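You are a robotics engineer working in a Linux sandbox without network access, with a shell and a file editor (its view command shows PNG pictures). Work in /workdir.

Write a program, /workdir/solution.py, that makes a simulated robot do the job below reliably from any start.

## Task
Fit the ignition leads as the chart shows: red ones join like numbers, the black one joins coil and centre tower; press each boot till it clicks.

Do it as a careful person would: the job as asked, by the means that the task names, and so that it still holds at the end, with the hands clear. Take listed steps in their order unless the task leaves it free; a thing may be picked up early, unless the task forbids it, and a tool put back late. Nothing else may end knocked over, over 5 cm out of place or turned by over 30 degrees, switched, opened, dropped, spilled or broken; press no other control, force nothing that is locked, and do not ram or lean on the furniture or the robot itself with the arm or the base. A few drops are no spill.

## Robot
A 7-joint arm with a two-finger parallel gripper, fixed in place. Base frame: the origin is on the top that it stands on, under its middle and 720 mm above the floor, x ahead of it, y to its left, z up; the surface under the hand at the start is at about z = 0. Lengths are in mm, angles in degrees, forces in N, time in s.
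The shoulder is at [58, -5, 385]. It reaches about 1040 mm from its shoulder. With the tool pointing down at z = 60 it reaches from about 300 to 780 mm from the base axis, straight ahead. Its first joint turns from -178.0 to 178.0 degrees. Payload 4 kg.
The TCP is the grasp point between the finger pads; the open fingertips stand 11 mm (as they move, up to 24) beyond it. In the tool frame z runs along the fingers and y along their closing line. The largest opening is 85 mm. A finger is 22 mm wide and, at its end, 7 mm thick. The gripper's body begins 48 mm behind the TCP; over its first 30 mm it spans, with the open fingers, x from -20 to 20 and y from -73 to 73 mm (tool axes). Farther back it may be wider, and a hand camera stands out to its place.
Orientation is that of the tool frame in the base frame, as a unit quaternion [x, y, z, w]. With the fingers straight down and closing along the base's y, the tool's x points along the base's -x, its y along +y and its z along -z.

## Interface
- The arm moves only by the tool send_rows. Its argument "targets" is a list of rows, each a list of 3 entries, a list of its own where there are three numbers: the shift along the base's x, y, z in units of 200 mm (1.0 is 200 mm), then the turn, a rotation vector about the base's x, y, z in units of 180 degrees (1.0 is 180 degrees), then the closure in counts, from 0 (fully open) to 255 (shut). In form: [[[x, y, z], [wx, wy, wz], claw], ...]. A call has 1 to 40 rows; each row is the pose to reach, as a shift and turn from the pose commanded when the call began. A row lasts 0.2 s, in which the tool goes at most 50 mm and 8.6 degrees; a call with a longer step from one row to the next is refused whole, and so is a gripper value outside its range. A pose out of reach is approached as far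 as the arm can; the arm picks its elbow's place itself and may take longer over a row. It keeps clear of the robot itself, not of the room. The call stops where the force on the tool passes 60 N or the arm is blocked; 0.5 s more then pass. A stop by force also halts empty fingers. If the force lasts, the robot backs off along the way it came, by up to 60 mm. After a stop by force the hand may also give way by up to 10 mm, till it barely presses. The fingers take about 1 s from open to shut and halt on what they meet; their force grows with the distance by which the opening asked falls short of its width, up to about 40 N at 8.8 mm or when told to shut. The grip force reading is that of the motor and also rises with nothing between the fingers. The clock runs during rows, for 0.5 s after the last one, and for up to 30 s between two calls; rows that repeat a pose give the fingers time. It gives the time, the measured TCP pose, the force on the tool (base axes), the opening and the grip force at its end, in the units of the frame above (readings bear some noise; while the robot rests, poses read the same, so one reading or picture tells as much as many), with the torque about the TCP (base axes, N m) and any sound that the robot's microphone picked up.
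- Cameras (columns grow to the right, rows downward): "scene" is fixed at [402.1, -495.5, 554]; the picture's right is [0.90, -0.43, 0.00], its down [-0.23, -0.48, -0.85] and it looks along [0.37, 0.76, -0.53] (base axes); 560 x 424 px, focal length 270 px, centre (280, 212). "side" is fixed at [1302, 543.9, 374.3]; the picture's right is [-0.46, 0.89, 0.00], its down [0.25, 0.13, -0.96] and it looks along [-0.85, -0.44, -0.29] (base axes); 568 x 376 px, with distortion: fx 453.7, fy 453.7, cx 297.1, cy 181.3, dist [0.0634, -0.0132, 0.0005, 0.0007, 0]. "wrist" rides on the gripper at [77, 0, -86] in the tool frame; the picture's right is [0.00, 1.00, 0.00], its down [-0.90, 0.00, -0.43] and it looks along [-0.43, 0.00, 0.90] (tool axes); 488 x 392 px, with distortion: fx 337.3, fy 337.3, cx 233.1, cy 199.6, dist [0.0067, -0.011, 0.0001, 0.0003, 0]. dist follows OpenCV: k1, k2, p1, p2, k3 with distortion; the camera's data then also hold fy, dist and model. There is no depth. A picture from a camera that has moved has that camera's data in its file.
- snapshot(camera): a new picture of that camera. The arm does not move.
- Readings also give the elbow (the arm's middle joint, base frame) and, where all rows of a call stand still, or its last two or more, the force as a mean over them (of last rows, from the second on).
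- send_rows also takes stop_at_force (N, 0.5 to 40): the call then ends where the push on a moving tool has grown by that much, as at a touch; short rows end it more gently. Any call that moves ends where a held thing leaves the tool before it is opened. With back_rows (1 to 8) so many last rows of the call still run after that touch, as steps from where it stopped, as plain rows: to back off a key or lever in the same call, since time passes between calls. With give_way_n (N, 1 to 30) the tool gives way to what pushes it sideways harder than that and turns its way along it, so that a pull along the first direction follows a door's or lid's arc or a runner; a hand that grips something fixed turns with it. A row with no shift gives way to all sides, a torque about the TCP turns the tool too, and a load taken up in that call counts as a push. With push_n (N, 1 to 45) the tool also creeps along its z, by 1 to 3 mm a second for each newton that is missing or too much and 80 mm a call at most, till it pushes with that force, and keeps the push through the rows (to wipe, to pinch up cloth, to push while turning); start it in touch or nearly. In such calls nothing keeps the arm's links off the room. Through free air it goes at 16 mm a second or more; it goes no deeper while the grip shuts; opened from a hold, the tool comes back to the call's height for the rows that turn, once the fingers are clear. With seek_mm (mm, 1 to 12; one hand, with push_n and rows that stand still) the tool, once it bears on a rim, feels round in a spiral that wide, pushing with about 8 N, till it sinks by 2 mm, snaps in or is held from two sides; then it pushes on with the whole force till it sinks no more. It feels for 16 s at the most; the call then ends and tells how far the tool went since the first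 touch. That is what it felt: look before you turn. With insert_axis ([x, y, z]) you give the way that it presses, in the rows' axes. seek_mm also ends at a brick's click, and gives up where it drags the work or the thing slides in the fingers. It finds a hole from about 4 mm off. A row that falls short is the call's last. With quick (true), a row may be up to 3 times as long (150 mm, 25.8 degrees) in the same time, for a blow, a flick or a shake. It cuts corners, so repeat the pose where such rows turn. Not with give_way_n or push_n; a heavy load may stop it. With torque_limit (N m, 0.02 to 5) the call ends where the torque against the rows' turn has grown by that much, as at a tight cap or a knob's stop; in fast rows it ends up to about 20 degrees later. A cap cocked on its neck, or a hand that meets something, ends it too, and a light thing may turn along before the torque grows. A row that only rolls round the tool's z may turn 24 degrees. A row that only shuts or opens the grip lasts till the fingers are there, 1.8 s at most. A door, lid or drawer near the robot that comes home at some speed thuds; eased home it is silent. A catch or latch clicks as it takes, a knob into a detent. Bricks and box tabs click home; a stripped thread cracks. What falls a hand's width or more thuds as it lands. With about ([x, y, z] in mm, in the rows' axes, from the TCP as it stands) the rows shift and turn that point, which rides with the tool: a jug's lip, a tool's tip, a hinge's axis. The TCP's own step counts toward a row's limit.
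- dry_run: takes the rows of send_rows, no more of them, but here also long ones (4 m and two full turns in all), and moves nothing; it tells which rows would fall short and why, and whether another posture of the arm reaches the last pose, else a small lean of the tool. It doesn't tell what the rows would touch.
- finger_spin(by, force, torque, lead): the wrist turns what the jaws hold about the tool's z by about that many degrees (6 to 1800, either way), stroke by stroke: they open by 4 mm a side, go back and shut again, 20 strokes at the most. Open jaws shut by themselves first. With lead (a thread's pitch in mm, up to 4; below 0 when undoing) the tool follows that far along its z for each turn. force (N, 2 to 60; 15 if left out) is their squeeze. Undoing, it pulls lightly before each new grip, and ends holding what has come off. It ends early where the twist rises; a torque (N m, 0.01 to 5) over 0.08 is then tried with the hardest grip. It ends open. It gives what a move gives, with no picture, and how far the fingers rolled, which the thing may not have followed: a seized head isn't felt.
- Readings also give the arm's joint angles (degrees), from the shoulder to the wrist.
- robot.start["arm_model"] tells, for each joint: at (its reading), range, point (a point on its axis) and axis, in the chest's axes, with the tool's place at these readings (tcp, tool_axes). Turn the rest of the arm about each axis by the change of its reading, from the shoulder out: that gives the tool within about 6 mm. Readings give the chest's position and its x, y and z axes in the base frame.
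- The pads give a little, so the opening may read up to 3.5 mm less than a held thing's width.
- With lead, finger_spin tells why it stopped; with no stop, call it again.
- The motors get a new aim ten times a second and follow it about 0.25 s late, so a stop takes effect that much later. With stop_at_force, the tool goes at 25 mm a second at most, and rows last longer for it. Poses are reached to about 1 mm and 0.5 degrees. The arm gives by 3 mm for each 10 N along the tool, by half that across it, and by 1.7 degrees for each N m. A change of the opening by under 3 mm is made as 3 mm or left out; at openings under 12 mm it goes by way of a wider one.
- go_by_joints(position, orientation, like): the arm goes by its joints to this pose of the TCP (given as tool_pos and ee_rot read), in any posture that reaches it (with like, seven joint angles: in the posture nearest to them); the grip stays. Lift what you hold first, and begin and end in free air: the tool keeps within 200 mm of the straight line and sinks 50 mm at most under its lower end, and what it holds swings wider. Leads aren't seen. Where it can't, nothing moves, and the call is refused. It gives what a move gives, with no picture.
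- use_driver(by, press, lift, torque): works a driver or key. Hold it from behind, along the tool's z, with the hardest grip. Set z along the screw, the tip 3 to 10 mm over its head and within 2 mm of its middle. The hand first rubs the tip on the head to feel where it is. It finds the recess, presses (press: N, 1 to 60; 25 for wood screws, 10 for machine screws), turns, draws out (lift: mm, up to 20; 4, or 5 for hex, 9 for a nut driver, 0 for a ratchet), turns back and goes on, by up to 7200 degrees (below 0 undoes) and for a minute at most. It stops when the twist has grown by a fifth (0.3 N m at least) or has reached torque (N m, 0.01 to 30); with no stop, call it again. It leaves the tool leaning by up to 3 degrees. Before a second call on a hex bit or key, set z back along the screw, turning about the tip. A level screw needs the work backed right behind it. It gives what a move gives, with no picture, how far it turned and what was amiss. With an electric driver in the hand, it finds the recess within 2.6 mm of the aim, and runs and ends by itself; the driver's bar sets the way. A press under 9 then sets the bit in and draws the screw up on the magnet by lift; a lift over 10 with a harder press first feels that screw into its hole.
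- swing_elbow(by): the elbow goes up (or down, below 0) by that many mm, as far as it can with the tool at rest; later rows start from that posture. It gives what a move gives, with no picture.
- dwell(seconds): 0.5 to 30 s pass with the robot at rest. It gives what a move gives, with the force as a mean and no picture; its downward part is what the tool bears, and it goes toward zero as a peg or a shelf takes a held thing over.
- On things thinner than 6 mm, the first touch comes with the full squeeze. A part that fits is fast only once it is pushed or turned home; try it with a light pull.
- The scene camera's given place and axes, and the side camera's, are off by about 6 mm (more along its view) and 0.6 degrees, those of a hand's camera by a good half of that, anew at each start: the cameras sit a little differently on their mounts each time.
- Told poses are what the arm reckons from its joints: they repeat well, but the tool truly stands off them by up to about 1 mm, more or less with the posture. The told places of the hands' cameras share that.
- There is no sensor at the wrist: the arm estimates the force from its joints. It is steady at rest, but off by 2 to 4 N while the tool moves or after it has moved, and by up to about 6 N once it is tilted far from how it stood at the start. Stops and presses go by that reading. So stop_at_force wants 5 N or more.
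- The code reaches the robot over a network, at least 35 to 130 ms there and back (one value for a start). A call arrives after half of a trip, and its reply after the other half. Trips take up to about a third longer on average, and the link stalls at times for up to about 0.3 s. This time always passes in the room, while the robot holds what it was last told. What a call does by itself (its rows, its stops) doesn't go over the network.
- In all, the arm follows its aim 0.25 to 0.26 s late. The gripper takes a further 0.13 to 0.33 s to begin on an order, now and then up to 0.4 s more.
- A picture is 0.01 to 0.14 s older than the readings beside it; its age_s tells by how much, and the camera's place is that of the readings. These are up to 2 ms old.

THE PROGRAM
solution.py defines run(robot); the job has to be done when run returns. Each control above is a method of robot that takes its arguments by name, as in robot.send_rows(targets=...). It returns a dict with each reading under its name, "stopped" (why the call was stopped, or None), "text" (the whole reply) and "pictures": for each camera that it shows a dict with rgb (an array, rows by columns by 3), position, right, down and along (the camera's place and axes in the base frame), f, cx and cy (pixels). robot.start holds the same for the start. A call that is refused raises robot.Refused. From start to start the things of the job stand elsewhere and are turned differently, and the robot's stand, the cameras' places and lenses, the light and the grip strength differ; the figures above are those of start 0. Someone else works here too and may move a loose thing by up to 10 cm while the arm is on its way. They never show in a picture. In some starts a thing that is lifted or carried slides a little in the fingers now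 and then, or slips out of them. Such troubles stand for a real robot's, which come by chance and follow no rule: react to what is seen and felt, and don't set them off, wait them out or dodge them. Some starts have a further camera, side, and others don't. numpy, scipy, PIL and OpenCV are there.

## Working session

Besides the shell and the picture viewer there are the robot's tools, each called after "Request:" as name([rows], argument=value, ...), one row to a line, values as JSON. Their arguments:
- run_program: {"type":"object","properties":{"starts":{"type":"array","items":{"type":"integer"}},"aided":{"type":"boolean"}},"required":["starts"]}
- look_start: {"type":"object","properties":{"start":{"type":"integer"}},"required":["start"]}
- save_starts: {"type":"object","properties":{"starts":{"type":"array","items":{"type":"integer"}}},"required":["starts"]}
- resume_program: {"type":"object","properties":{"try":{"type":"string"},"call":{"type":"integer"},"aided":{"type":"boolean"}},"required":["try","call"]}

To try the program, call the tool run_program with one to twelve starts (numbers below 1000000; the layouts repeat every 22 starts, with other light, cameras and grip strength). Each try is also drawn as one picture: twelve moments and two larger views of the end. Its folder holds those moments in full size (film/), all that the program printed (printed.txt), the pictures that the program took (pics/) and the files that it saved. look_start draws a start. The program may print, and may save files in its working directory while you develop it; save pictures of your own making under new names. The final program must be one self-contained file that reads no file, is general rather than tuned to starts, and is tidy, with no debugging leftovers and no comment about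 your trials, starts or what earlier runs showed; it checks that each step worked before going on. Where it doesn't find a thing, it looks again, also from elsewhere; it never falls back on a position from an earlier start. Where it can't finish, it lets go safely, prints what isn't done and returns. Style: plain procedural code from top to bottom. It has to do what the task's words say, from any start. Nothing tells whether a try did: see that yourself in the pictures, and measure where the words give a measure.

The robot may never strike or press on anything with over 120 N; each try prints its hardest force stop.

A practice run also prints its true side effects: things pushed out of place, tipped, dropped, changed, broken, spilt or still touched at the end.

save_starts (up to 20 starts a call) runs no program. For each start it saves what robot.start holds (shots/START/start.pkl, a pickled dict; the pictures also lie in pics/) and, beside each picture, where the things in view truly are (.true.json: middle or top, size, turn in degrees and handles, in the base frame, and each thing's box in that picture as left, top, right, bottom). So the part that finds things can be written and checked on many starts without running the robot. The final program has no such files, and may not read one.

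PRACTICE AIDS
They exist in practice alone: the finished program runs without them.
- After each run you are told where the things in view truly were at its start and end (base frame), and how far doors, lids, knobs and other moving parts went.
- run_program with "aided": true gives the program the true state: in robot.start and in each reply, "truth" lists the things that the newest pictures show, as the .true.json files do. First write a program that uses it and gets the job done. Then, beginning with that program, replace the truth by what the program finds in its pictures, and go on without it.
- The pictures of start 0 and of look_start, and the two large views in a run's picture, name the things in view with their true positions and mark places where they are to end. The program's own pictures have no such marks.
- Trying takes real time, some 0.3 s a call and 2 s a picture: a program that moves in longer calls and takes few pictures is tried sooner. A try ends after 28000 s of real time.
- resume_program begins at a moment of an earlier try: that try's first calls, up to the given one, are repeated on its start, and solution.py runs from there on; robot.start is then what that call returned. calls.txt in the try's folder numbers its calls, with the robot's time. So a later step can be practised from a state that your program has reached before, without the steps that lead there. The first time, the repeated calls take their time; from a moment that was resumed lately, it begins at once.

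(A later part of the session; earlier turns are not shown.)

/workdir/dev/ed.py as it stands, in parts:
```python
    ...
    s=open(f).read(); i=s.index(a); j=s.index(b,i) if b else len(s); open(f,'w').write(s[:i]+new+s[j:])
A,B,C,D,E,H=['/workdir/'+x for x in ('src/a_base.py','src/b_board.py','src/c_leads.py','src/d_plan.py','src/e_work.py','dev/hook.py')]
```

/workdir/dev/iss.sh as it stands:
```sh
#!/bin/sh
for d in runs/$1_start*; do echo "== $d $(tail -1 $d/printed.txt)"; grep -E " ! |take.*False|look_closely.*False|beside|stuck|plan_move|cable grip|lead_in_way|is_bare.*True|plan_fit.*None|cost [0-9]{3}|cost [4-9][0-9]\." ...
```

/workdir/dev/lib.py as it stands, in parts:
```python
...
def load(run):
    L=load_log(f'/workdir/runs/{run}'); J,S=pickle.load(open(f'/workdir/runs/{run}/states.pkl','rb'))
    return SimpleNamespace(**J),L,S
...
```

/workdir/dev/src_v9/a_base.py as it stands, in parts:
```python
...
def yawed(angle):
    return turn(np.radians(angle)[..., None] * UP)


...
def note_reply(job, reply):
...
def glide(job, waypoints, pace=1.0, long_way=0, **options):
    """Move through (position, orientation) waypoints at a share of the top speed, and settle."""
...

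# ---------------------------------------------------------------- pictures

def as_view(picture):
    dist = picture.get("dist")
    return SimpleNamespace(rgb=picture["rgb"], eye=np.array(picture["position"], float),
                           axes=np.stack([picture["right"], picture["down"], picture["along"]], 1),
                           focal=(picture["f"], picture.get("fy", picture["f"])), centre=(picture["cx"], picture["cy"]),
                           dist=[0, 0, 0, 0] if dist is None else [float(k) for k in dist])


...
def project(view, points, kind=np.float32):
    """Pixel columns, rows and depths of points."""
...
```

Request:
run_program(starts=[372,394,416,264,265,266,267,268,269,271,272,273], aided=true)

```text
start 372: the program ran to its end; ended at 1395 s after 622 calls; force stops 0; side effects: none; picture: runs/030_start372/film.png
truly, at the start (base frame, mm): red ignition lead middle [553.0, 20.0, -9.0]; red lead boot middle [738.0, -16.0, -137.0], turned -35.0 degrees; red lead boot middle [324.0, 94.0, 8.0], turned 66.0 degrees; red ignition lead middle [721.0, -224.0, 8.0]; red lead boot middle [885.0, -415.0, 8.0], turned -136.0 degrees; red lead boot middle [594.0, -11.0, 24.0], turned -146.0 degrees; red ignition lead middle [616.0, -99.0, 4.0]; red lead boot middle [811.0, -258.0, 8.0], turned -128.0 degrees; red lead boot middle [422.0, 62.0, 8.0], turned -130.0 degrees; red ignition lead middle [625.0, -227.0, 4.0]; red lead boot middle [804.0, -404.0, 8.0], turned -135.0 degrees; red lead boot middle [446.0, -49.0, 8.0], turned -135.0 degrees; black ignition lead middle [459.0, -104.0, 5.0]; black lead boot middle [560.0, -225.0, 8.0], turned -140.0 degrees; black lead boot middle [358.0, 16.0, 8.0], turned -140.0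 degrees
truly, at the end (base frame, mm): red ignition lead middle [505.0, -282.0, 221.0]; red lead boot middle [595.0, -392.0, 99.0], turned -2.0 degrees; red lead boot middle [406.0, -170.0, 119.0], turned -107.0 degrees; red ignition lead middle [471.0, -292.0, 236.0]; red lead boot middle [544.0, -341.0, 99.0], turned -157.0 degrees; red lead boot middle [406.0, -235.0, 119.0], turned -20.0 degrees; red ignition lead middle [547.0, -316.0, 214.0]; red lead boot middle [439.0, -202.0, 119.0], turned -98.0 degrees; red lead boot middle [646.0, -443.0, 99.0], turned -38.0 degrees; red ignition lead middle [431.0, -257.0, 238.0]; red lead boot middle [494.0, -290.0, 99.0], turned -113.0 degrees; red lead boot middle [373.0, -202.0, 119.0], turned 85.0 degrees; black ignition lead middle [354.0, -153.0, 210.0]; black lead boot middle [304.0, -100.0, 135.0], turned -52.0 degrees; black lead boot middle [405.0, -202.0, 127.0], turned 89.0 degrees
All five leads are fitted.
fitted 10 misses 3 time 1395.2 link room 111

start 394: the program ran to its end; ended at 1077 s after 499 calls; force stops 0; side effects: none; picture: runs/030_start394/film.png
truly, at the start (base frame, mm): red ignition lead middle [553.0, 19.0, -9.0]; red lead boot middle [738.0, -16.0, -137.0], turned -35.0 degrees; red lead boot middle [324.0, 94.0, 8.0], turned 66.0 degrees; red ignition lead middle [721.0, -224.0, 8.0]; red lead boot middle [885.0, -415.0, 8.0], turned -136.0 degrees; red lead boot middle [594.0, -11.0, 24.0], turned -146.0 degrees; red ignition lead middle [616.0, -99.0, 4.0]; red lead boot middle [811.0, -258.0, 8.0], turned -128.0 degrees; red lead boot middle [422.0, 62.0, 8.0], turned -130.0 degrees; red ignition lead middle [625.0, -227.0, 4.0]; red lead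 boot middle [804.0, -404.0, 8.0], turned -135.0 degrees; red lead boot middle [446.0, -49.0, 8.0], turned -135.0 degrees; black ignition lead middle [459.0, -105.0, 5.0]; black lead boot middle [560.0, -225.0, 8.0], turned -140.0 degrees; black lead boot middle [358.0, 16.0, 8.0], turned -140.0 degrees
truly, at the end (base frame, mm): red ignition lead middle [436.0, -253.0, 237.0]; red lead boot middle [494.0, -290.0, 99.0], turned 142.0 degrees; red lead boot middle [373.0, -202.0, 119.0], turned -18.0 degrees; red ignition lead middle [502.0, -286.0, 222.0]; red lead boot middle [595.0, -392.0, 99.0], turned -118.0 degrees; red lead boot middle [406.0, -169.0, 119.0], turned 157.0 degrees; red ignition lead middle [544.0, -327.0, 215.0]; red lead boot middle [646.0, -443.0, 99.0], turned -17.0 degrees; red lead boot middle [439.0, -202.0, 119.0], turned 77.0 degrees; red ignition lead middle [479.0, -289.0, 236.0]; red lead boot middle [544.0, -341.0, 99.0], turned -114.0 degrees; red lead boot middle [406.0, -235.0, 119.0], turned -44.0 degrees; black ignition lead middle [356.0, -154.0, 210.0]; black lead boot middle [303.0, -100.0, 135.0], turned -44.0 degrees; black lead boot middle [405.0, -202.0, 127.0], turned 89.0 degrees
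All five leads are fitted.
fitted 10 misses 0 time 1076.9 link room 131

start 416: the program ran to its end; ended at 1080 s after 496 calls; force stops 0; side effects: none; picture: runs/030_start416/film.png
truly, at the start (base frame, mm): red ignition lead middle [553.0, 19.0, -9.0]; red lead boot middle [738.0, -16.0, -137.0], turned -35.0 degrees; red lead boot middle [324.0, 94.0, 8.0], turned 66.0 degrees; red ignition lead middle [721.0, -224.0, 8.0]; red lead boot middle [885.0, -415.0, 8.0], turned -136.0 degrees; red lead boot middle [594.0, -11.0, 24.0], turned -146.0 degrees; red ignition lead middle [616.0, -99.0, 4.0]; red lead boot middle [811.0, -258.0, 8.0], turned -128.0 degrees; red lead boot middle [422.0, 62.0, 8.0], turned -130.0 degrees; red ignition lead middle [625.0, -227.0, 4.0]; red lead boot middle [804.0, -404.0, 8.0], turned -135.0 degrees; red lead boot middle [446.0, -49.0, 8.0], turned -135.0 degrees; black ignition lead middle [459.0, -104.0, 5.0]; black lead boot middle [560.0, -225.0, 8.0], turned -140.0 degrees; black lead boot middle [358.0, 16.0, 8.0], turned -140.0 degrees; lead chart middle [405.0, -452.0, 133.0], turned 134.0 degrees
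truly, at the end (base frame, mm): red ignition lead middle [439.0, -254.0, 237.0]; red lead boot middle [494.0, -290.0, 99.0], turned 138.0 degrees; red lead boot middle [373.0, -202.0, 119.0], turned -18.0 degrees; red ignition lead middle [502.0, -285.0, 222.0]; red lead boot middle [595.0, -392.0, 99.0], turned -75.0 degrees; red lead boot middle [406.0, -169.0, 119.0], turned 88.0 degrees; red ignition lead middle [545.0, -327.0, 215.0]; red lead boot middle [646.0, -443.0, 99.0], turned -16.0 degrees; red lead boot middle [439.0, -202.0, 119.0], turned 78.0 degrees; red ignition lead middle [478.0, -287.0, 236.0]; red lead boot middle [544.0, -341.0, 99.0], turned -101.0 degrees; red lead boot middle [406.0, -235.0, 119.0], turned -50.0 degrees; black ignition lead middle [355.0, -155.0, 211.0]; black lead boot middle [405.0, -202.0, 127.0], turned -91.0 degrees; black lead boot middle [303.0, -100.0, 135.0], turned 102.0 degrees
All five leads are fitted.
fitted 10 misses 0 time 1080.4 link room 132

start 264: the program ran to its end; ended at 1060 s after 494 calls; force stops 0; side effects: none; picture: runs/030_start264/film.png
truly, at the start (base frame, mm): red ignition lead middle [631.0, 135.0, 4.0]; red lead boot middle [459.0, -50.0, 8.0], turned 137.0 degrees; red lead boot middle [802.0, 319.0, 8.0], turned 137.0 degrees; red ignition lead middle [544.0, 94.0, 4.0]; red lead boot middle [370.0, -88.0, 8.0], turned 136.0 degrees; red lead boot middle [719.0, 276.0, 8.0], turned 136.0 degrees; red ignition lead middle [596.0, 233.0, 4.0]; red lead boot middle [427.0, 45.0, 8.0], turned 138.0 degrees; red lead boot middle [765.0, 420.0, 8.0], turned 138.0 degrees; red ignition lead middle [438.0, 142.0, 4.0]; red lead boot middle [245.0, -20.0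, 8.0], turned 130.0 degrees; red lead boot middle [630.0, 305.0, 8.0], turned 130.0 degrees; black ignition lead middle [559.0, 271.0, 5.0]; black lead boot middle [439.0, 169.0, 8.0], turned 130.0 degrees; black lead boot middle [678.0, 372.0, 8.0], turned 130.0 degrees
truly, at the end (base frame, mm): red ignition lead middle [387.0, 246.0, 220.0]; red lead boot middle [280.0, 147.0, 99.0], turned 157.0 degrees; red lead boot middle [502.0, 337.0, 119.0], turned -130.0 degrees; red ignition lead middle [418.0, 315.0, 237.0]; red lead boot middle [382.0, 249.0, 99.0], turned 148.0 degrees; red lead boot middle [469.0, 370.0, 119.0], turned -113.0 degrees; red ignition lead middle [345.0, 204.0, 215.0]; red lead boot middle [229.0, 96.0, 99.0], turned 139.0 degrees; red lead boot middle [469.0, 304.0, 119.0], turned -65.0 degrees; red ignition lead middle [377.0, 271.0, 236.0]; red lead boot middle [331.0, 198.0, 99.0], turned 158.0 degrees; red lead boot middle [436.0, 337.0, 119.0], turned -97.0 degrees; black ignition lead middle [518.0, 396.0, 208.0]; black lead boot middle [572.0, 439.0, 135.0], turned 170.0 degrees; black lead boot middle [469.0, 337.0, 127.0], turned -22.0 degrees
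All five leads are fitted.
fitted 10 misses 0 time 1059.5 link room 134

start 265: the program ran to its end; ended at 1235 s after 565 calls; force stops 0; side effects: none; picture: runs/030_start265/film.png
truly, at the start (base frame, mm): red ignition lead middle [556.0, -132.0, 4.0]; red lead boot middle [734.0, -310.0, 8.0], turned -135.0 degrees; red lead boot middle [378.0, 46.0, 8.0], turned -135.0 degrees; red ignition lead middle [592.0, -225.0, 4.0]; red lead boot middle [772.0, -401.0, 8.0], turned -134.0 degrees; red lead boot middle [411.0, -48.0, 8.0], turned -134.0 degrees; red ignition lead middle [463.0, -135.0, 4.0]; red lead boot middle [638.0, -317.0, 8.0], turned -136.0 degrees; red lead boot middle [288.0, 46.0, 8.0], turned -136.0 degrees; red ignition lead middle [526.0, -256.0, 4.0]; red lead boot middle [701.0, -436.0, 8.0], turned -136.0 degrees; red lead boot middle [350.0, -75.0, 8.0], turned -136.0 degrees; black ignition lead middle [368.0, -162.0, 5.0]; black lead boot middle [480.0, -273.0, 8.0], turned -135.0 degrees; black lead boot middle [257.0, -51.0, 8.0], turned -135.0 degrees
truly, at the end (base frame, mm): red ignition lead middle [470.0, -397.0, 215.0]; red lead boot middle [575.0, -513.0, 99.0], turned -93.0 degrees; red lead boot middle [368.0, -273.0, 119.0], turned -36.0 degrees; red ignition lead middle [356.0, -325.0, 237.0]; red lead boot middle [422.0, -361.0, 99.0], turned -123.0 degrees; red lead boot middle [302.0, -273.0, 119.0], turned -16.0 degrees; red ignition lead middle [400.0, -366.0, 236.0]; red lead boot middle [474.0, -412.0, 99.0], turned -113.0 degrees; red lead boot middle [335.0, -306.0, 119.0], turned -35.0 degrees; red ignition lead middle [426.0, -357.0, 221.0]; red lead boot middle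 [525.0, -462.0, 99.0], turned -102.0 degrees; red lead boot middle [335.0, -240.0, 119.0], turned 8.0 degrees; black ignition lead middle [282.0, -226.0, 210.0]; black lead boot middle [335.0, -273.0, 127.0], turned -121.0 degrees; black lead boot middle [233.0, -170.0, 135.0], turned 139.0 degrees
All five leads are fitted.
fitted 10 misses 3 time 1235.3 link room 115

start 266: the program ran to its end; ended at 1151 s after 518 calls; force stops 0; side effects: none; picture: runs/030_start266/film.png
truly, at the start (base frame, mm): red ignition lead middle [577.0, -151.0, 4.0]; red lead boot middle [757.0, -327.0, 8.0], turned -134.0 degrees; red lead boot middle [397.0, 26.0, 8.0], turned -134.0 degrees; red ignition lead middle [574.0, -244.0, 6.0]; red lead boot middle [684.0, -464.0, 23.0], turned -142.0 degrees; red lead boot middle [414.0, -51.0, 8.0], turned -137.0 degrees; red ignition lead middle [435.0, -186.0, 10.0]; red lead boot middle [611.0, -366.0, 9.0], turned 52.0 degrees; red lead boot middle [271.0, 4.0, 8.0], turned -140.0 degrees; red ignition lead middle [530.0, -295.0, 4.0]; red lead boot middle [700.0, -482.0, 8.0], turned -138.0 degrees; red lead boot middle [358.0, -112.0, 8.0], turned -137.0 degrees; black ignition lead middle [376.0, -175.0, 5.0]; black lead boot middle [489.0, -285.0, 8.0], turned -134.0 degrees; black lead boot middle [263.0, -66.0, 8.0], turned -134.0 degrees
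truly, at the end (base frame, mm): red ignition lead middle [356.0, -325.0, 237.0]; red lead boot middle [423.0, -361.0, 99.0], turned -123.0 degrees; red lead boot middle [302.0, -273.0, 119.0], turned -39.0 degrees; red ignition lead middle [405.0, -367.0, 237.0]; red lead boot middle [474.0, -412.0, 99.0], turned -130.0 degrees; red lead boot middle [335.0, -306.0, 119.0], turned 128.0 degrees; red ignition lead middle [430.0, -358.0, 222.0]; red lead boot middle [525.0, -463.0, 99.0], turned -117.0 degrees; red lead boot middle [335.0, -240.0, 119.0], turned 148.0 degrees; red ignition lead middle [470.0, -397.0, 215.0]; red lead boot middle [575.0, -513.0, 99.0], turned -93.0 degrees; red lead boot middle [368.0, -273.0, 119.0], turned -14.0 degrees; black ignition lead middle [285.0, -225.0, 210.0]; black lead boot middle [233.0, -170.0, 135.0], turned -99.0 degrees; black lead boot middle [335.0, -273.0, 127.0], turned 99.0 degrees
All five leads are fitted.
fitted 10 misses 1 time 1150.5 link room 125

start 267: the program ran to its end; ended at 1014 s after 486 calls; force stops 0; side effects: none; picture: runs/030_start267/film.png
truly, at the start (base frame, mm): red ignition lead middle [658.0, 162.0, 4.0]; red lead boot middle [475.0, -11.0, 8.0], turned 134.0 degrees; red lead boot middle [841.0, 335.0, 8.0], turned 133.0 degrees; red ignition lead middle [518.0, 106.0, 4.0]; red lead boot middle [328.0, -60.0, 8.0], turned 130.0 degrees; red lead boot middle [705.0, 275.0, 8.0], turned 132.0 degrees; red ignition lead middle [570.0, 181.0, 8.0]; red lead boot middle [462.0, -44.0, 22.0], turned 165.0 degrees; red lead boot middle [717.0, 384.0, 8.0], turned 140.0 degrees; red ignition lead middle [444.0, 144.0, 8.0]; red lead boot middle [291.0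, -56.0, 10.0], turned 133.0 degrees; red lead boot middle [599.0, 342.0, 9.0], turned -39.0 degrees; black ignition lead middle [551.0, 276.0, 5.0]; black lead boot middle [443.0, 162.0, 8.0], turned 137.0 degrees; black lead boot middle [660.0, 390.0, 8.0], turned 137.0 degrees
truly, at the end (base frame, mm): red ignition lead middle [376.0, 273.0, 236.0]; red lead boot middle [331.0, 198.0, 99.0], turned 128.0 degrees; red lead boot middle [436.0, 337.0, 119.0], turned -108.0 degrees; red ignition lead middle [385.0, 242.0, 221.0]; red lead boot middle [280.0, 147.0, 99.0], turned -147.0 degrees; red lead boot middle [502.0, 337.0, 119.0], turned -22.0 degrees; red ignition lead middle [417.0, 315.0, 237.0]; red lead boot middle [382.0, 249.0, 99.0], turned 151.0 degrees; red lead boot middle [469.0, 370.0, 119.0], turned -107.0 degrees; red ignition lead middle [347.0, 199.0, 215.0]; red lead boot middle [229.0, 97.0, 99.0], turned -113.0 degrees; red lead boot middle [469.0, 304.0, 119.0], turned -167.0 degrees; black ignition lead middle [518.0, 391.0, 210.0]; black lead boot middle [572.0, 439.0, 135.0], turned -168.0 degrees; black lead boot middle [469.0, 337.0, 127.0], turned -22.0 degrees
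All five leads are fitted.
fitted 10 misses 0 time 1013.5 link room 136

start 268: the program ran to its end; ended at 1005 s after 449 calls; force stops 0; side effects: none; picture: runs/030_start268/film.png
truly, at the start (base frame, mm): red ignition lead middle [578.0, -83.0, 4.0]; red lead boot middle [761.0, -256.0, 8.0], turned -133.0 degrees; red lead boot middle [395.0, 90.0, 8.0], turned -133.0 degrees; red ignition lead middle [658.0, -289.0, 5.0]; red lead boot middle [805.0, -491.0, 9.0], turned -134.0 degrees; red lead boot middle [537.0, -69.0, 9.0], turned -150.0 degrees; red ignition lead middle [535.0, -144.0, 7.0]; red lead boot middle [731.0, -298.0, 9.0], turned -126.0 degrees; red lead boot middle [374.0, 48.0, 8.0], turned -147.0 degrees; red ignition lead middle [570.0, -271.0, 4.0]; red lead boot middle [736.0, -460.0, 8.0], turned -139.0 degrees; red lead boot middle [403.0, -81.0, 8.0], turned -139.0 degrees; black ignition lead middle [391.0, -110.0, 5.0]; black lead boot middle [493.0, -229.0, 8.0], turned -139.0 degrees; black lead boot middle [289.0, 10.0, 8.0], turned -139.0 degrees; lead chart middle [300.0, -474.0, 133.0], turned 129.0 degrees
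truly, at the end (base frame, mm): red ignition lead middle [393.0, -289.0, 237.0]; red lead boot middle [458.0, -325.0, 99.0], turned -112.0 degrees; red lead boot middle [337.0, -238.0, 119.0], turned -14.0 degrees; red ignition lead middle [465.0, -323.0, 221.0]; red lead boot middle [560.0, -427.0, 99.0], turned -57.0 degrees; red lead boot middle [370.0, -205.0, 119.0], turned 112.0 degrees; red ignition lead middle [436.0, -332.0, 235.0]; red lead boot middle [509.0, -377.0, 99.0], turned -112.0 degrees; red lead boot middle [370.0, -271.0, 119.0], turned -98.0 degrees; red ignition lead middle [506.0, -362.0, 215.0]; red lead boot middle [611.0, -478.0, 99.0], turned -92.0 degrees; red lead boot middle [404.0, -238.0, 119.0], turned -12.0 degrees; black ignition lead middle [300.0, -191.0, 203.0]; black lead boot middle [370.0, -237.0, 127.0], turned -79.0 degrees; black lead boot middle [268.0, -135.0, 135.0], turned 14.0 degrees
All five leads are fitted.
fitted 10 misses 0 time 1005.3 link room 122

start 269: the program ran to its end; ended at 1213 s after 561 calls; force stops 0; side effects: none; picture: runs/030_start269/film.png
truly, at the start (base frame, mm): red ignition lead middle [596.0, 169.0, 8.0]; red lead boot middle [359.0, 100.0, 10.0], turned 91.0 degrees; red lead boot middle [794.0, 312.0, 8.0], turned 141.0 degrees; red ignition lead middle [551.0, 78.0, 4.0]; red lead boot middle [437.0, -142.0, -2.0], turned 144.0 degrees; red lead boot middle [711.0, 271.0, 8.0], turned 135.0 degrees; red ignition lead middle [583.0, 185.0, 4.0]; red lead boot middle [402.0, 10.0, 8.0], turned 134.0 degrees; red lead boot middle [765.0, 360.0, 8.0], turned 134.0 degrees; red ignition lead middle [447.0, 87.0, 4.0]; red lead boot middle [284.0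, -105.0, 8.0], turned 140.0 degrees; red lead boot middle [609.0, 280.0, 8.0], turned 140.0 degrees; black ignition lead middle [564.0, 263.0, 5.0]; black lead boot middle [447.0, 159.0, 8.0], turned 132.0 degrees; black lead boot middle [681.0, 368.0, 8.0], turned 132.0 degrees; lead chart middle [322.0, 513.0, 133.0], turned 44.0 degrees
truly, at the end (base frame, mm): red ignition lead middle [418.0, 315.0, 237.0]; red lead boot middle [382.0, 249.0, 99.0], turned 147.0 degrees; red lead boot middle [469.0, 370.0, 119.0], turned -128.0 degrees; red ignition lead middle [376.0, 274.0, 236.0]; red lead boot middle [331.0, 198.0, 99.0], turned 106.0 degrees; red lead boot middle [436.0, 337.0, 119.0], turned -84.0 degrees; red ignition lead middle [345.0, 203.0, 215.0]; red lead boot middle [229.0, 96.0, 99.0], turned 157.0 degrees; red lead boot middle [469.0, 304.0, 119.0], turned -89.0 degrees; red ignition lead middle [387.0, 246.0, 221.0]; red lead boot middle [280.0, 147.0, 99.0], turned 157.0 degrees; red lead boot middle [502.0, 337.0, 119.0], turned -86.0 degrees; black ignition lead middle [519.0, 391.0, 210.0]; black lead boot middle [572.0, 439.0, 135.0], turned -161.0 degrees; black lead boot middle [469.0, 337.0, 127.0], turned -32.0 degrees
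All five leads are fitted.
fitted 10 misses 3 time 1213.1 link room 132

start 271: the program ran to its end; ended at 1256 s after 584 calls; force stops 0; side effects: none; picture: runs/030_start271/film.png
truly, at the start (base frame, mm): red ignition lead middle [488.0, -59.0, 5.0]; red lead boot middle [665.0, -235.0, 8.0], turned 39.0 degrees; red lead boot middle [280.0, 81.0, 9.0], turned -119.0 degrees; red ignition lead middle [559.0, -205.0, 4.0]; red lead boot middle [721.0, -390.0, 8.0], turned -153.0 degrees; red lead boot middle [347.0, -76.0, 8.0], turned -113.0 degrees; red ignition lead middle [506.0, -150.0, 8.0]; red lead boot middle [658.0, -351.0, 8.0], turned -141.0 degrees; red lead boot middle [362.0, 57.0, 10.0], turned -153.0 degrees; red ignition lead middle [531.0, -275.0, 4.0]; red lead boot middle [715.0, -446.0, 8.0], turned -133.0 degrees; red lead boot middle [346.0, -103.0, 8.0], turned -133.0 degrees; black ignition lead middle [379.0, -182.0, 5.0]; black lead boot middle [494.0, -289.0, 8.0], turned -133.0 degrees; black lead boot middle [265.0, -75.0, 8.0], turned -133.0 degrees; lead chart middle [211.0, -458.0, 133.0], turned 138.0 degrees
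truly, at the end (base frame, mm): red ignition lead middle [471.0, -397.0, 217.0]; red lead boot middle [575.0, -514.0, 99.0], turned 178.0 degrees; red lead boot middle [368.0, -273.0, 119.0], turned 76.0 degrees; red ignition lead middle [430.0, -356.0, 223.0]; red lead boot middle [525.0, -463.0, 99.0], turned 166.0 degrees; red lead boot middle [335.0, -241.0, 119.0], turned -128.0 degrees; red ignition lead middle [355.0, -323.0, 237.0]; red lead boot middle [423.0, -361.0, 99.0], turned -123.0 degrees; red lead boot middle [302.0, -273.0, 119.0], turned -62.0 degrees; red ignition lead middle [400.0, -366.0, 236.0]; red lead boot middle [474.0, -412.0, 99.0], turned -112.0 degrees; red lead boot middle [335.0, -306.0, 119.0], turned -17.0 degrees; black ignition lead middle [280.0, -226.0, 210.0]; black lead boot middle [233.0, -170.0, 135.0], turned -156.0 degrees; black lead boot middle [335.0, -273.0, 127.0], turned 157.0 degrees
All five leads are fitted.
fitted 10 misses 3 time 1255.6 link room 122

start 272: the program ran to its end; ended at 1200 s after 516 calls; force stops 0; side effects: none; picture: runs/030_start272/film.png
truly, at the start (base frame, mm): red ignition lead middle [512.0, -160.0, 4.0]; red lead boot middle [695.0, -332.0, 8.0], turned -133.0 degrees; red lead boot middle [328.0, 12.0, 8.0], turned -133.0 degrees; red ignition lead middle [582.0, -277.0, 4.0]; red lead boot middle [761.0, -455.0, 8.0], turned -135.0 degrees; red lead boot middle [403.0, -100.0, 8.0], turned -135.0 degrees; red ignition lead middle [392.0, -160.0, 4.0]; red lead boot middle [572.0, -337.0, 8.0], turned -134.0 degrees; red lead boot middle [212.0, 17.0, 8.0], turned -135.0 degrees; red ignition lead middle [504.0, -287.0, 4.0]; red lead boot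 middle [684.0, -463.0, 8.0], turned -134.0 degrees; red lead boot middle [324.0, -111.0, 8.0], turned -134.0 degrees; black ignition lead middle [359.0, -235.0, 5.0]; black lead boot middle [469.0, -347.0, 8.0], turned -136.0 degrees; black lead boot middle [250.0, -122.0, 8.0], turned -136.0 degrees
truly, at the end (base frame, mm): red ignition lead middle [322.0, -360.0, 237.0]; red lead boot middle [387.0, -396.0, 99.0], turned -123.0 degrees; red lead boot middle [267.0, -308.0, 119.0], turned -41.0 degrees; red ignition lead middle [364.0, -401.0, 236.0]; red lead boot middle [438.0, -447.0, 99.0], turned -123.0 degrees; red lead boot middle [300.0, -341.0, 119.0], turned -53.0 degrees; red ignition lead middle [395.0, -393.0, 221.0]; red lead boot middle [489.0, -498.0, 99.0], turned -47.0 degrees; red lead boot middle [300.0, -275.0, 119.0], turned 78.0 degrees; red ignition lead middle [437.0, -434.0, 215.0]; red lead boot middle [540.0, -549.0, 99.0], turned -49.0 degrees; red lead boot middle [333.0, -308.0, 119.0], turned 68.0 degrees; black ignition lead middle [247.0, -261.0, 210.0]; black lead boot middle [299.0, -308.0, 127.0], turned -111.0 degrees; black lead boot middle [197.0, -206.0, 135.0], turned 124.0 degrees
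All five leads are fitted.
fitted 10 misses 2 time 1200.3 link room 111

start 273: the program ran to its end; ended at 1204 s after 533 calls; force stops 0; side effects: none; picture: runs/030_start273/film.png
truly, at the start (base frame, mm): red ignition lead middle [65.0, 575.0, 4.0]; red lead boot middle [239.0, 757.0, 8.0], turned -44.0 degrees; red lead boot middle [-109.0, 393.0, 8.0], turned -44.0 degrees; red ignition lead middle [169.0, 618.0, 4.0]; red lead boot middle [333.0, 809.0, 8.0], turned -41.0 degrees; red lead boot middle [5.0, 427.0, 8.0], turned -41.0 degrees; red ignition lead middle [156.0, 533.0, 4.0]; red lead boot middle [322.0, 723.0, 8.0], turned -41.0 degrees; red lead boot middle [-9.0, 343.0, 8.0], turned -41.0 degrees; red ignition lead middle [226.0, 577.0, 4.0]; red lead boot middle [393.0, 767.0, 8.0], turned -41.0 degrees; red lead boot middle [60.0, 388.0, 8.0], turned -41.0 degrees; black ignition lead middle [138.0, 412.0, 5.0]; black lead boot middle [244.0, 528.0, 8.0], turned -42.0 degrees; black lead boot middle [32.0, 296.0, 8.0], turned -42.0 degrees; lead chart middle [459.0, 312.0, 133.0], turned -129.0 degrees
truly, at the end (base frame, mm): red ignition lead middle [345.0, 512.0, 211.0]; red lead boot middle [238.0, 404.0, 119.0], turned -33.0 degrees; red lead boot middle [478.0, 611.0, 99.0], turned 98.0 degrees; red ignition lead middle [290.0, 395.0, 238.0]; red lead boot middle [325.0, 458.0, 99.0], turned -33.0 degrees; red lead boot middle [238.0, 338.0, 119.0], turned 130.0 degrees; red ignition lead middle [322.0, 466.0, 222.0]; red lead boot middle [427.0, 560.0, 99.0], turned -28.0 degrees; red lead boot middle [205.0, 370.0, 119.0], turned -112.0 degrees; red ignition lead middle [328.0, 439.0,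 236.0]; red lead boot middle [376.0, 509.0, 99.0], turned -13.0 degrees; red lead boot middle [270.0, 371.0, 119.0], turned 31.0 degrees; black ignition lead middle [188.0, 320.0, 210.0]; black lead boot middle [135.0, 268.0, 135.0], turned 69.0 degrees; black lead boot middle [238.0, 370.0, 127.0], turned 162.0 degrees
All five leads are fitted.
fitted 10 misses 2 time 1203.6 link room 21
```

```bash
cd /workdir && rm -rf dev/src_v10 && cp -r src dev/src_v10 && sh dev/iss.sh 030 180
```

```text
== runs/030_start264 fitted 10 misses 0 time 1059.5 link room 134
== runs/030_start265 fitted 10 misses 3 time 1235.3 link room 115
 270.4   ! stopped in row 5: the held thing left the tool ['heard: thud'] [1.6 2.9 0.2] [ -3.2  65.9  38.3  67.6 -40.9  34.2   0.1] [-305.1 -255.8  110.8]
 338.2   ! stopped in row 3: the held thing left the tool [] [-0.1  1.2  0.1] [-23.5  77.   34.2  39.1 -35.6  55.3  -0.1] [-372.  -143.7   68.7]
 711.6 take [pic 68] False w 12.4 miss [ 0.1  0.  -0.5] held [ 9.1 -0.  34.5] 44.9
== runs/030_start266 fitted 10 misses 1 time 1150.5 link room 125
 278.9   ! stopped in row 3: FORCE [] [2.9 0.4 1.3] [  6.4  96.4  69.8  63.2 -33.7  24.4 -49.8] [-374.6 -105.7   41.1]
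 278.9 take [pic 29] False w 30.4 miss [12.1 -0.9 -8.6] held [ 8.7 -0.  34.1] 45.0
 308.8 plan_fit [pic 33] plug 3 mouth [-401.  -85.   12.] slant 25 roll 12 depth 6.5 open 30 head 90 trail -31 e00 long 0 grasp 33.3 cost 42.4
== runs/030_start267 fitted 10 misses 0 time 1013.5 link room 136
== runs/030_start268 fitted 10 misses 0 time 1005.3 link room 122
== runs/030_start269 fitted 10 misses 3 time 1213.1 link room 132
 168.5 take [pic 21] False w 30.4 miss [ 1.2 -2.5 -6.3] held [13.4 -0.  32.8] 34.8
 622.3 take [pic 60] False w 8.8 miss [-0.2 -0.3 -0.1] held [16.7  0.  28.6] 25.3
 900.0   ! stopped in row 3: the held thing left the tool [] [1.3 2.  2.1] [ 10.8  56.3 -13.5  80.2  -8.4  34.2 -15.7] [  64.3 -152.8  106.9]
== runs/030_start271 fitted 10 misses 3 time 1255.6 link room 122
 367.0   ! stopped in row 2: FORCE [] [-1.   0.9  4. ] [ -3.1  60.6  11.9 100.6  -7.9  55.8  93.8] [ 140.1 -148.5   47.2]
 367.0 take [pic 37] False w 30.8 miss [ 13.8   0.6 -17.4] held [ 8.7 -0.  33.2] 45.4
 392.9 plan_fit [pic 41] tower 3 mouth [ 161. -125.    8.] slant 55 roll -48 depth 6.5 open 30 head 50 trail -172 e00 long 0 grasp 36.3 cost 50.1
 406.4 plan_fit [pic 44] tower 3 mouth [ 161. -125.    7.] slant 55 roll 9 depth 6.5 open 26 head 50 trail -172 e00 long 0 grasp 27.7 cost 40.4
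 406.4 plan_move [pic 44] cost 3.3 red grip [ 11. -54. 164.] z [-0.4  0.6 -0.7] end [ -5. -94. 175.] tail [ 127. -109.   39.]
 429.1   cable grip w 5.6 [pic 45]
 623.5 wrist_allows [pic 63]  ! wrist limit
== runs/030_start272 fitted 10 misses 2 time 1200.3 link room 111
 892.8   ! stopped in row 2: the held thing left the tool [] [-0.1  1.5  0.2] [-40.7  73.4 -12.8  85.2 -21.8 -37.   24.1] [-373.8 -161.8   46.3]
 960.5   ! stopped in row 2: the held thing left the tool [] [0.1 1.2 0.1] [-18.   72.1  34.5  71.4 -78.   19.2  46.5] [-377.2 -161.    50.9]
== runs/030_start273 fitted 10 misses 2 time 1203.6 link room 21
 150.3   ! low link [ 44.  87. 218. 351.] [106.1  45.2  14.1  76.6 -13.4  79.2  74.3]
 155.9   ! low link [ 54. 118. 223. 329.] [106.6  53.1  13.1  85.9 -16.4  62.4  77.2]
 156.8   ! low link [ 54. 118. 223. 329.] [106.6  53.1  13.1  85.9 -16.4  62.4  77.2]
 161.8   ! low link [ 54. 117. 222. 328.] [106.5  52.9  12.7  86.  -16.   62.2  77. ]
 172.3   ! low link [ 47. 107. 205. 303.] [107.8  51.3  12.8  91.5 -16.4  58.8  77. ]
 177.7   ! low link [ 24.  76. 152. 230.] [112.   46.6   3.4 103.   29.2  56.3  39.5]
 182.7   ! low link [ 37.  97. 127. 160.] [109.9  50.3  -3.5 116.   56.9  64.   12.3]
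 185.9   ! low link [ 57. 109. 131. 154.] [104.1  49.4  -0.1 120.7  64.7  58.5  11. ]
 202.2   ! low link [ 47. 113. 134. 158.] [109.1  53.8  -2.8 116.3  59.5  61.5   9. ]
 209.9   ! low link [ 39.  98. 166. 242.] [109.4  50.3  -6.5  99.2  52.   76.1  25.1]
 355.9 take [pic 36] False w 31.7 miss [ 1.6  0.4 -3.5] held [ 8.8  0.  33.8] 45.1
 384.1 plan_fit [pic 40] tower 3 mouth [ 161. -132.    9.] slant 55 roll -38 depth 6.5 open 26 head 50 trail -172 e00 long 0 grasp 30.5 cost 44.6
 549.0   ! low link [ 48. 119. 233. 348.] [109.6  55.2  18.6  81.1   8.3  72.9 100.1]
 578.5   ! low link [ 45. 113. 241. 370.] [109.7  53.6  21.8  75.1  12.3  87.7  39.7]
 584.3   ! low link [ 50.  81. 225. 375.] [103.5  41.4  20.7  65.6   9.2  94.8  49. ]
 640.4   ! low link [ 39.  99. 191. 284.] [109.4  50.4   8.5  93.7  31.9  61.3  14.4]
 647.8   ! low link [ 21.  67. 105. 157.] [112.2  44.8 -13.1 114.9  40.6  67.1   8.3]
 650.9   ! low link [ 37.  71.  90. 122.] [107.2  42.5 -10.7 122.7  46.3  61.    7.7]
 652.4   ! low link [ 38.  79.  96. 122.] [107.6  44.8 -10.3 122.7  47.4  59.4   5.9]
 653.6   ! low link [ 38.  79.  96. 122.] [107.6  44.8 -10.3 122.7  47.4  59.4   5.9]
 654.8   ! low link [ 38.  84.  99. 122.] [107.7  45.9 -10.  122.7  48.1  58.5   5. ]
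 655.9   ! low link [ 39.  86. 100. 122.] [107.8  46.5  -9.9 122.7  48.3  58.1   4.5]
 657.1   ! low link [ 39.  88. 101. 122.] [108.1  47.1  -9.8 122.6  48.5  57.9   4.1]
 658.3   ! low link [ 39.  90. 102. 123.] [108.   47.5  -9.7 122.5  48.7  57.5   3.8]
 659.5   ! low link [ 39.  91. 103. 122.] [108.4  48.   -9.6 122.5  48.9  57.5   3.2]
 660.7   ! low link [ 40.  94. 105. 123.] [108.5  48.8  -9.4 122.3  49.2  57.2   2.8]
 661.8   ! low link [ 39.  94. 106. 123.] [108.7  49.1  -9.4 122.2  49.2  57.3   2.6]
 662.8   ! low link [ 40.  93. 104. 122.] [108.3  48.6  -9.5 122.6  49.5  56.7   2.7]
 664.2   ! low link [ 40.  93. 104. 121.] [108.3  48.6  -9.5 122.8  49.6  56.6   2.6]
 667.2   ! low link [ 27.  74. 104. 147.] [110.8  45.6 -13.4 116.9  42.7  65.    6.6]
 671.4   ! low link [ 36.  63. 104. 183.] [107.5  41.  -25.9 108.2  38.8  81.8   8.4]
 714.2   ! low link [ 44. 110. 198. 295.] [109.5  52.4  38.9 103.9  -8.   -4.3 -37. ]
 742.0 wrist_allows [pic 72]  ! wrist limit
 764.0   ! low link [ 29.  67. 217. 369.] [109.9  42.3  55.3  78.1 -29.9  47.5  20. ]
 823.6   ! low link [ 59. 137. 255. 374.] [109.3  60.   24.9  76.3   9.6  80.2  41.2]
 826.8   ! low link [ 58. 128. 234. 340.] [107.2  56.   25.6  87.7  12.4  71.4  41.8]
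 847.6   ! low link [ 48. 116. 241. 366.] [109.   54.1  14.5  74.2  14.8  89.5  33.6]
 853.8   ! low link [ 57.  86. 223. 371.] [101.5  41.1  11.9  65.1  13.1  96.6  43.1]
1107.5   ! low link [ 56. 105. 179. 256.] [103.7  48.    6.  102.1 -36.3  46.3  87. ]
== runs/030_start372 fitted 10 misses 3 time 1395.2 link room 111
 168.5 lead_in_way [pic 24] red [array([-514., -188.,    8.]), array([  25., -279.,   26.])]
 168.5 plan_move [pic 24] cost 7.1 red grip [-207. -201.   24.] z [ 0.1 -0.  -1. ] end [  -4. -187.   36.] tail [ -17. -259.   22.]
 195.8   cable grip w 6.1 [pic 25]
 291.1 take [pic 35] False w 31.5 miss [ 1.2 -0.2 -2.4] held [ 8.7  0.  33.4] 44.8
 620.2 press [pic 71] beside -4.7:0,0,14
 624.8 press [pic 72] beside -3.7:-3,1,15
 911.4 lead_in_way [pic 105] red [array([ 308., -127.,    8.])]
 911.4 plan_move [pic 105] cost 0.0 red grip [  65. -267.   28.] z [ 0.1  0.1 -1. ] end [ -50. -140.   36.] tail [ -70. -353. -125.]
 938.2   cable grip w 5.7 [pic 106]
== runs/030_start394 fitted 10 misses 0 time 1076.9 link room 131
 609.5 press [pic 54] beside -2.8:0,-2,18
 614.2 press [pic 55] beside -2.2:0,-2,18
== runs/030_start416 fitted 10 misses 0 time 1080.4 link room 132
```

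View /workdir/runs/030_start273/film.png

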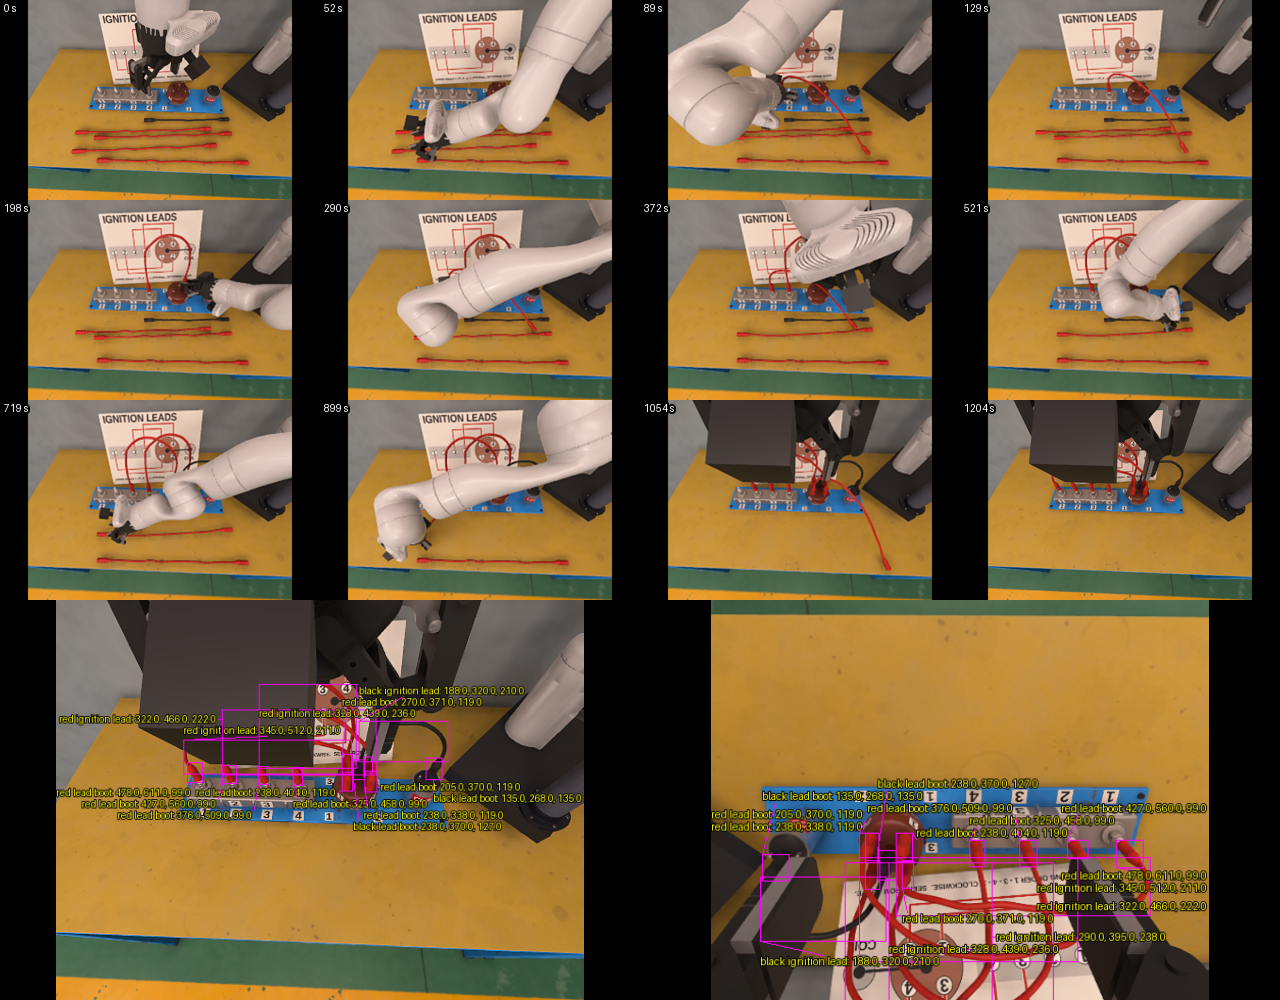

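```bash
cd /workdir && sed -n '/^def room_round/,/^$/p' src/*.py; for d in runs/02[2-4]_start*; do s=${d##*start}; echo -n "$s(L$((s%22))):$(grep -o 'link room.*' $d/printed.txt | cut -d' ' -f3) "; done; echo; sed -n 1,45p runs/030_start273/dev.txt | grep -v "^        " | cut -c1-170
```

```text
def room_round(job, points, for_hand=True):
    """Distance from points to the bench, the board and the robot's stand; for the hand also to
    the fitted boots, the space of the chart and the wall behind it."""
    p = to_board(job, points)
    posts = [(u, v, 9, 0, z + 20) if for_hand and name in job.fitted else (u, v, 4.5, 0, z)
             for name, (u, v, z) in TERMINALS.items()]
    room = np.minimum(distance_to(p, BOXES, CYLINDERS + posts), distance_to(points, STAND_BOXES, STAND_CYLINDERS))
    if not for_hand:
        return np.minimum(room, np.maximum(p[..., 2], -240 - p[..., 1]))
    chart = np.minimum(np.maximum((75 + 0.5 * p[..., 2] - p[..., 1]) * 0.89, p[..., 2] - 275), 320 - p[..., 1])
    return np.minimum(np.minimum(room, chart), np.maximum(p[..., 2], -310 - p[..., 1]))

177(L1): 178(L2): 182(L6): 186(L10): 187(L11): 188(L12): 194(L18): 195(L19): 196(L20): 197(L21): 210(L12): 219(L21): 179(L3): 180(L4): 181(L5): 183(L7): 184(L8): 185(L9): 189(L13): 190(L14): 191(L15): 192(L16): 193(L17): 198(L0): 204(L6):138 205(L7):111 213(L15):88 215(L17):115 216(L18):119 218(L20):106 220(L0):132 232(L12):104 240(L20):108 241(L21):125 254(L12):97 263(L21):119 
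  19.8 calibrate [pic 6, cpu 0.5] True [237.8 371.1   0. ] 225.07 [ 1.3  1.3  1.8 -5.4  5.8 -4.5]
  32.1 read_scene [pic 10, cpu 3.8] scene 0 high 390
  32.1 plan_fit [pic 10, cpu 0.9] plug 4 mouth [-402. -245.    8.] slant 55 roll 0 depth 6.5 open 30 head 80 trail -36 e00 long 0 grasp 1.8 cost 1.8
  64.4 look_closely [pic 13, cpu 0.5] True score 0.93 moved [ 1.  -0.2  0. ] open 30 err [-0.   0.7  0.5] tilt 90 true 90
  71.4 take [pic 13, cpu 0.0] True w 16.8 miss [0.7 0.3 0.3] held [ 5.9 -0.  34.6] 54.7
  92.0   above [pic 14]  w 16.8 true-model centre [-0.6  0.3  0.5] tilt 1
 105.1 press [pic 14, cpu 0.0] home 3.0:-2,0,-1 7.3:-2,0,-1 9.5:-2,0,3 13.1:-1,0,3 14.0:-1,0,8 15.4:-1,0,13 20.6:-1,0,11* 20.9:-2,-2,18
 134.8 read_scene [pic 18, cpu 4.2] scene 1 high 604
 134.8 plan_fit [pic 18, cpu 0.2] tower 4 mouth [ 184. -225.    7.] slant 35 roll -19 depth 6.5 open 30 head 130 trail -171 e00 long 0 grasp 2.5 cost 14.5
 150.3   ! low link [ 44.  87. 218. 351.] [106.1  45.2  14.1  76.6 -13.4  79.2  74.3]
 155.9   ! low link [ 54. 118. 223. 329.] [106.6  53.1  13.1  85.9 -16.4  62.4  77.2]
 156.8   ! low link [ 54. 118. 223. 329.] [106.6  53.1  13.1  85.9 -16.4  62.4  77.2]
 161.8   ! low link [ 54. 117. 222. 328.] [106.5  52.9  12.7  86.  -16.   62.2  77. ]
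 161.8 look_closely [pic 20, cpu 0.4] True score 0.92 moved [-0.4  0.1 -0. ] open 30 err [ 0.7  0.2 -0.2] tilt 53 true 53
 168.7 take [pic 20, cpu 0.0] True w 18.4 miss [-0.2  0.5 -0.3] held [12.7 -0.  31.8] 35.3
 172.3   ! low link [ 47. 107. 205. 303.] [107.8  51.3  12.8  91.5 -16.4  58.8  77. ]
 177.7   ! low link [ 24.  76. 152. 230.] [112.   46.6   3.4 103.   29.2  56.3  39.5]
 182.7   ! low link [ 37.  97. 127. 160.] [109.9  50.3  -3.5 116.   56.9  64.   12.3]
 185.9   ! low link [ 57. 109. 131. 154.] [104.1  49.4  -0.1 120.7  64.7  58.5  11. ]
 185.9   above [pic 21]  w 17.9 true-model centre [-0.   0.5  0.7] tilt 2
 197.1 press [pic 21, cpu 0.0] home 2.8:1,0,-1 7.4:0,0,-1 9.2:0,0,3 13.0:0,1,4 14.5:0,0,9 18.9:-1,0,8* 19.5:-4,-3,17
 202.2   ! low link [ 47. 113. 134. 158.] [109.1  53.8  -2.8 116.3  59.5  61.5   9. ]
 209.9   ! low link [ 39.  98. 166. 242.] [109.4  50.3  -6.5  99.2  52.   76.1  25.1]
 227.1 read_scene [pic 25, cpu 2.9] scene 2 high 431
 227.1 plan_fit [pic 25, cpu 0.7] plug 3 mouth [-414. -172.    8.] slant 45 roll 0 depth 6.5 open 30 head 100 trail -22 e00 long 0 grasp 0.1 cost 1.2
 257.6 look_closely [pic 28, cpu 0.5] True score 0.92 moved [ 0.6 -0.1  0. ] open 30 err [-0.1 -0.3  0.5] tilt 90 true 90
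 264.4 take [pic 28, cpu 0.0] True w 16.8 miss [0.2 0.1 0.2] held [ 8.8  0.  33.8] 45.1
 282.6   above [pic 29]  w 16.8 true-model centre [ 0.8  0.2 -0. ] tilt 1
 295.8 press [pic 29, cpu 0.0] home 3.3:0,0,-2 7.5:1,0,0 8.8:0,-1,2 12.8:0,-1,2 13.8:0,-1,8 14.9:-1,-3,12 20.2:-1,-3,12* 20.4:-3,-5,18
 323.9 read_scene [pic 33, cpu 3.5] scene 3 high 787
```

```bash
cd /workdir && ls shots | head -40 | tr '\n' ' '; python - <<'EOF'
import pickle,glob,numpy as np,cv2
exec(open('src/a_base.py').read())
ims=[]
for f in sorted(glob.glob('shots/*/start.pkl'),key=lambda s:int(s.split('/')[1])):
    s=pickle.load(open(f,'rb'))
    for n,p in s['pictures'].items():
        if n=='wrist': continue
        v=as_view(p)
        pts=np.array([(-60,175,z) for z in (100,300,400,500,600,700,800)],float)
        c,r,d=project(v,pts); h,w=p['rgb'].shape[:2]
        ok=(c>10)&(c<w-10)&(r>5)&(r<h)&(d>50)
        if ok[3]:
            im=p['rgb'][...,::-1].copy()
            for z,cc,rr in zip(pts[:,2],c,r): cv2.putText(im,'-%d'%z,(int(cc),int(rr)+3),0,0.35,(0,255,255),1)
            cv2.putText(im,f.split('/')[1]+n,(5,15),0,0.5,(0,0,255),1)
            ims.append(cv2.resize(im,(520,390)))
print(len(ims))
ims=ims[:6]; ims+= [ims[0]*0]*(6-len(ims))
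cv2.imwrite('m.png',np.vstack([np.hstack(ims[:3]),np.hstack(ims[3:])]))
EOF
```

```text
0 1 10 100 101 102 103 104 105 106 107 108 109 11 110 111 112 113 114 115 116 117 118 119 12 120 121 122 123 124 125 126 127 128 129 13 130 131 132 133 43
```

View /workdir/m.png

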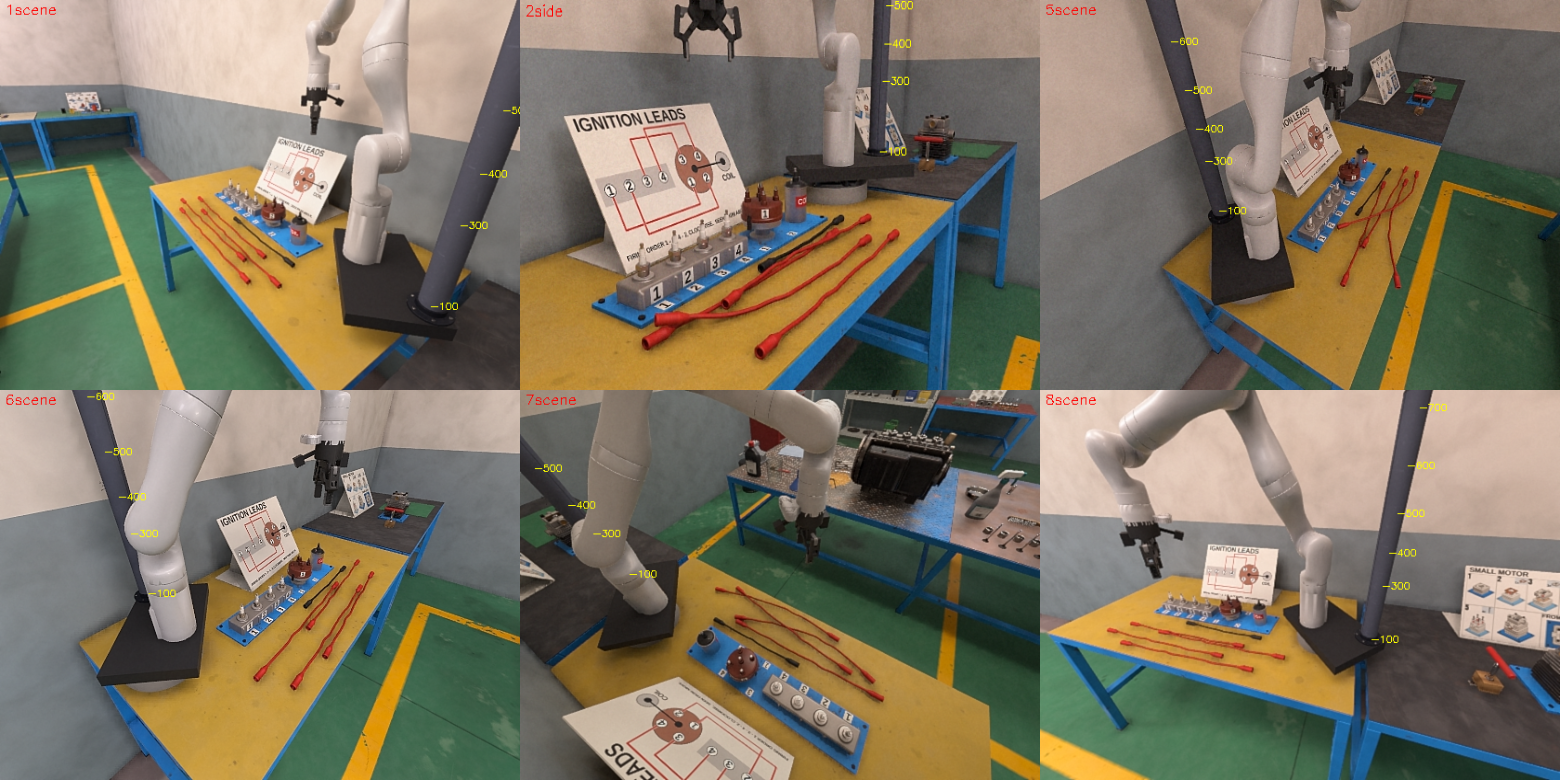

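```bash
cd /workdir && grep -E " 64[0-9]\.[0-9] s" runs/030_start273/calls.txt; ls runs/030_start273/pics | head -5; cat src/a_base.py > solution.py && cat >> solution.py <<'EOF'

def run(robot):
    job = SimpleNamespace(robot=robot, opening=0, clicked=set(), in_doubt=set())
    note_reply(job, robot.start)
    job.p, job.r = job.at, job.at_r
    def pic(n):
        for cam in ("scene", "side"):
            try:
                cv2.imwrite("my_%s_%s.png" % (n, cam), robot.snapshot(camera=cam)["pictures"][cam]["rgb"][..., ::-1])
            except Exception as e: pass
    def show(): print(job.at.round(), (job.p - job.at).round(1), job.force, job.joints, job.reply["elbow"], job.reply["stopped"], [l[:200] for l in job.reply["text"].split("\n") if "reach" in l or "itself" in l])
    note_reply(job, robot.dwell(seconds=1)); show(); pic(0)
    for k in range(4):
        glide(job, [(yawed(4) @ (job.p - (60, 0, 0)) + (60, 0, 0), yawed(4) @ job.r)], 0.3, stop_at_force=8); show()
    pic(1)
EOF
```

```text
278 640.4 s send_rows
279 647.8 s send_rows
000_scene.json
000_scene.png
000_side.json
000_side.png
000_wrist.json
```

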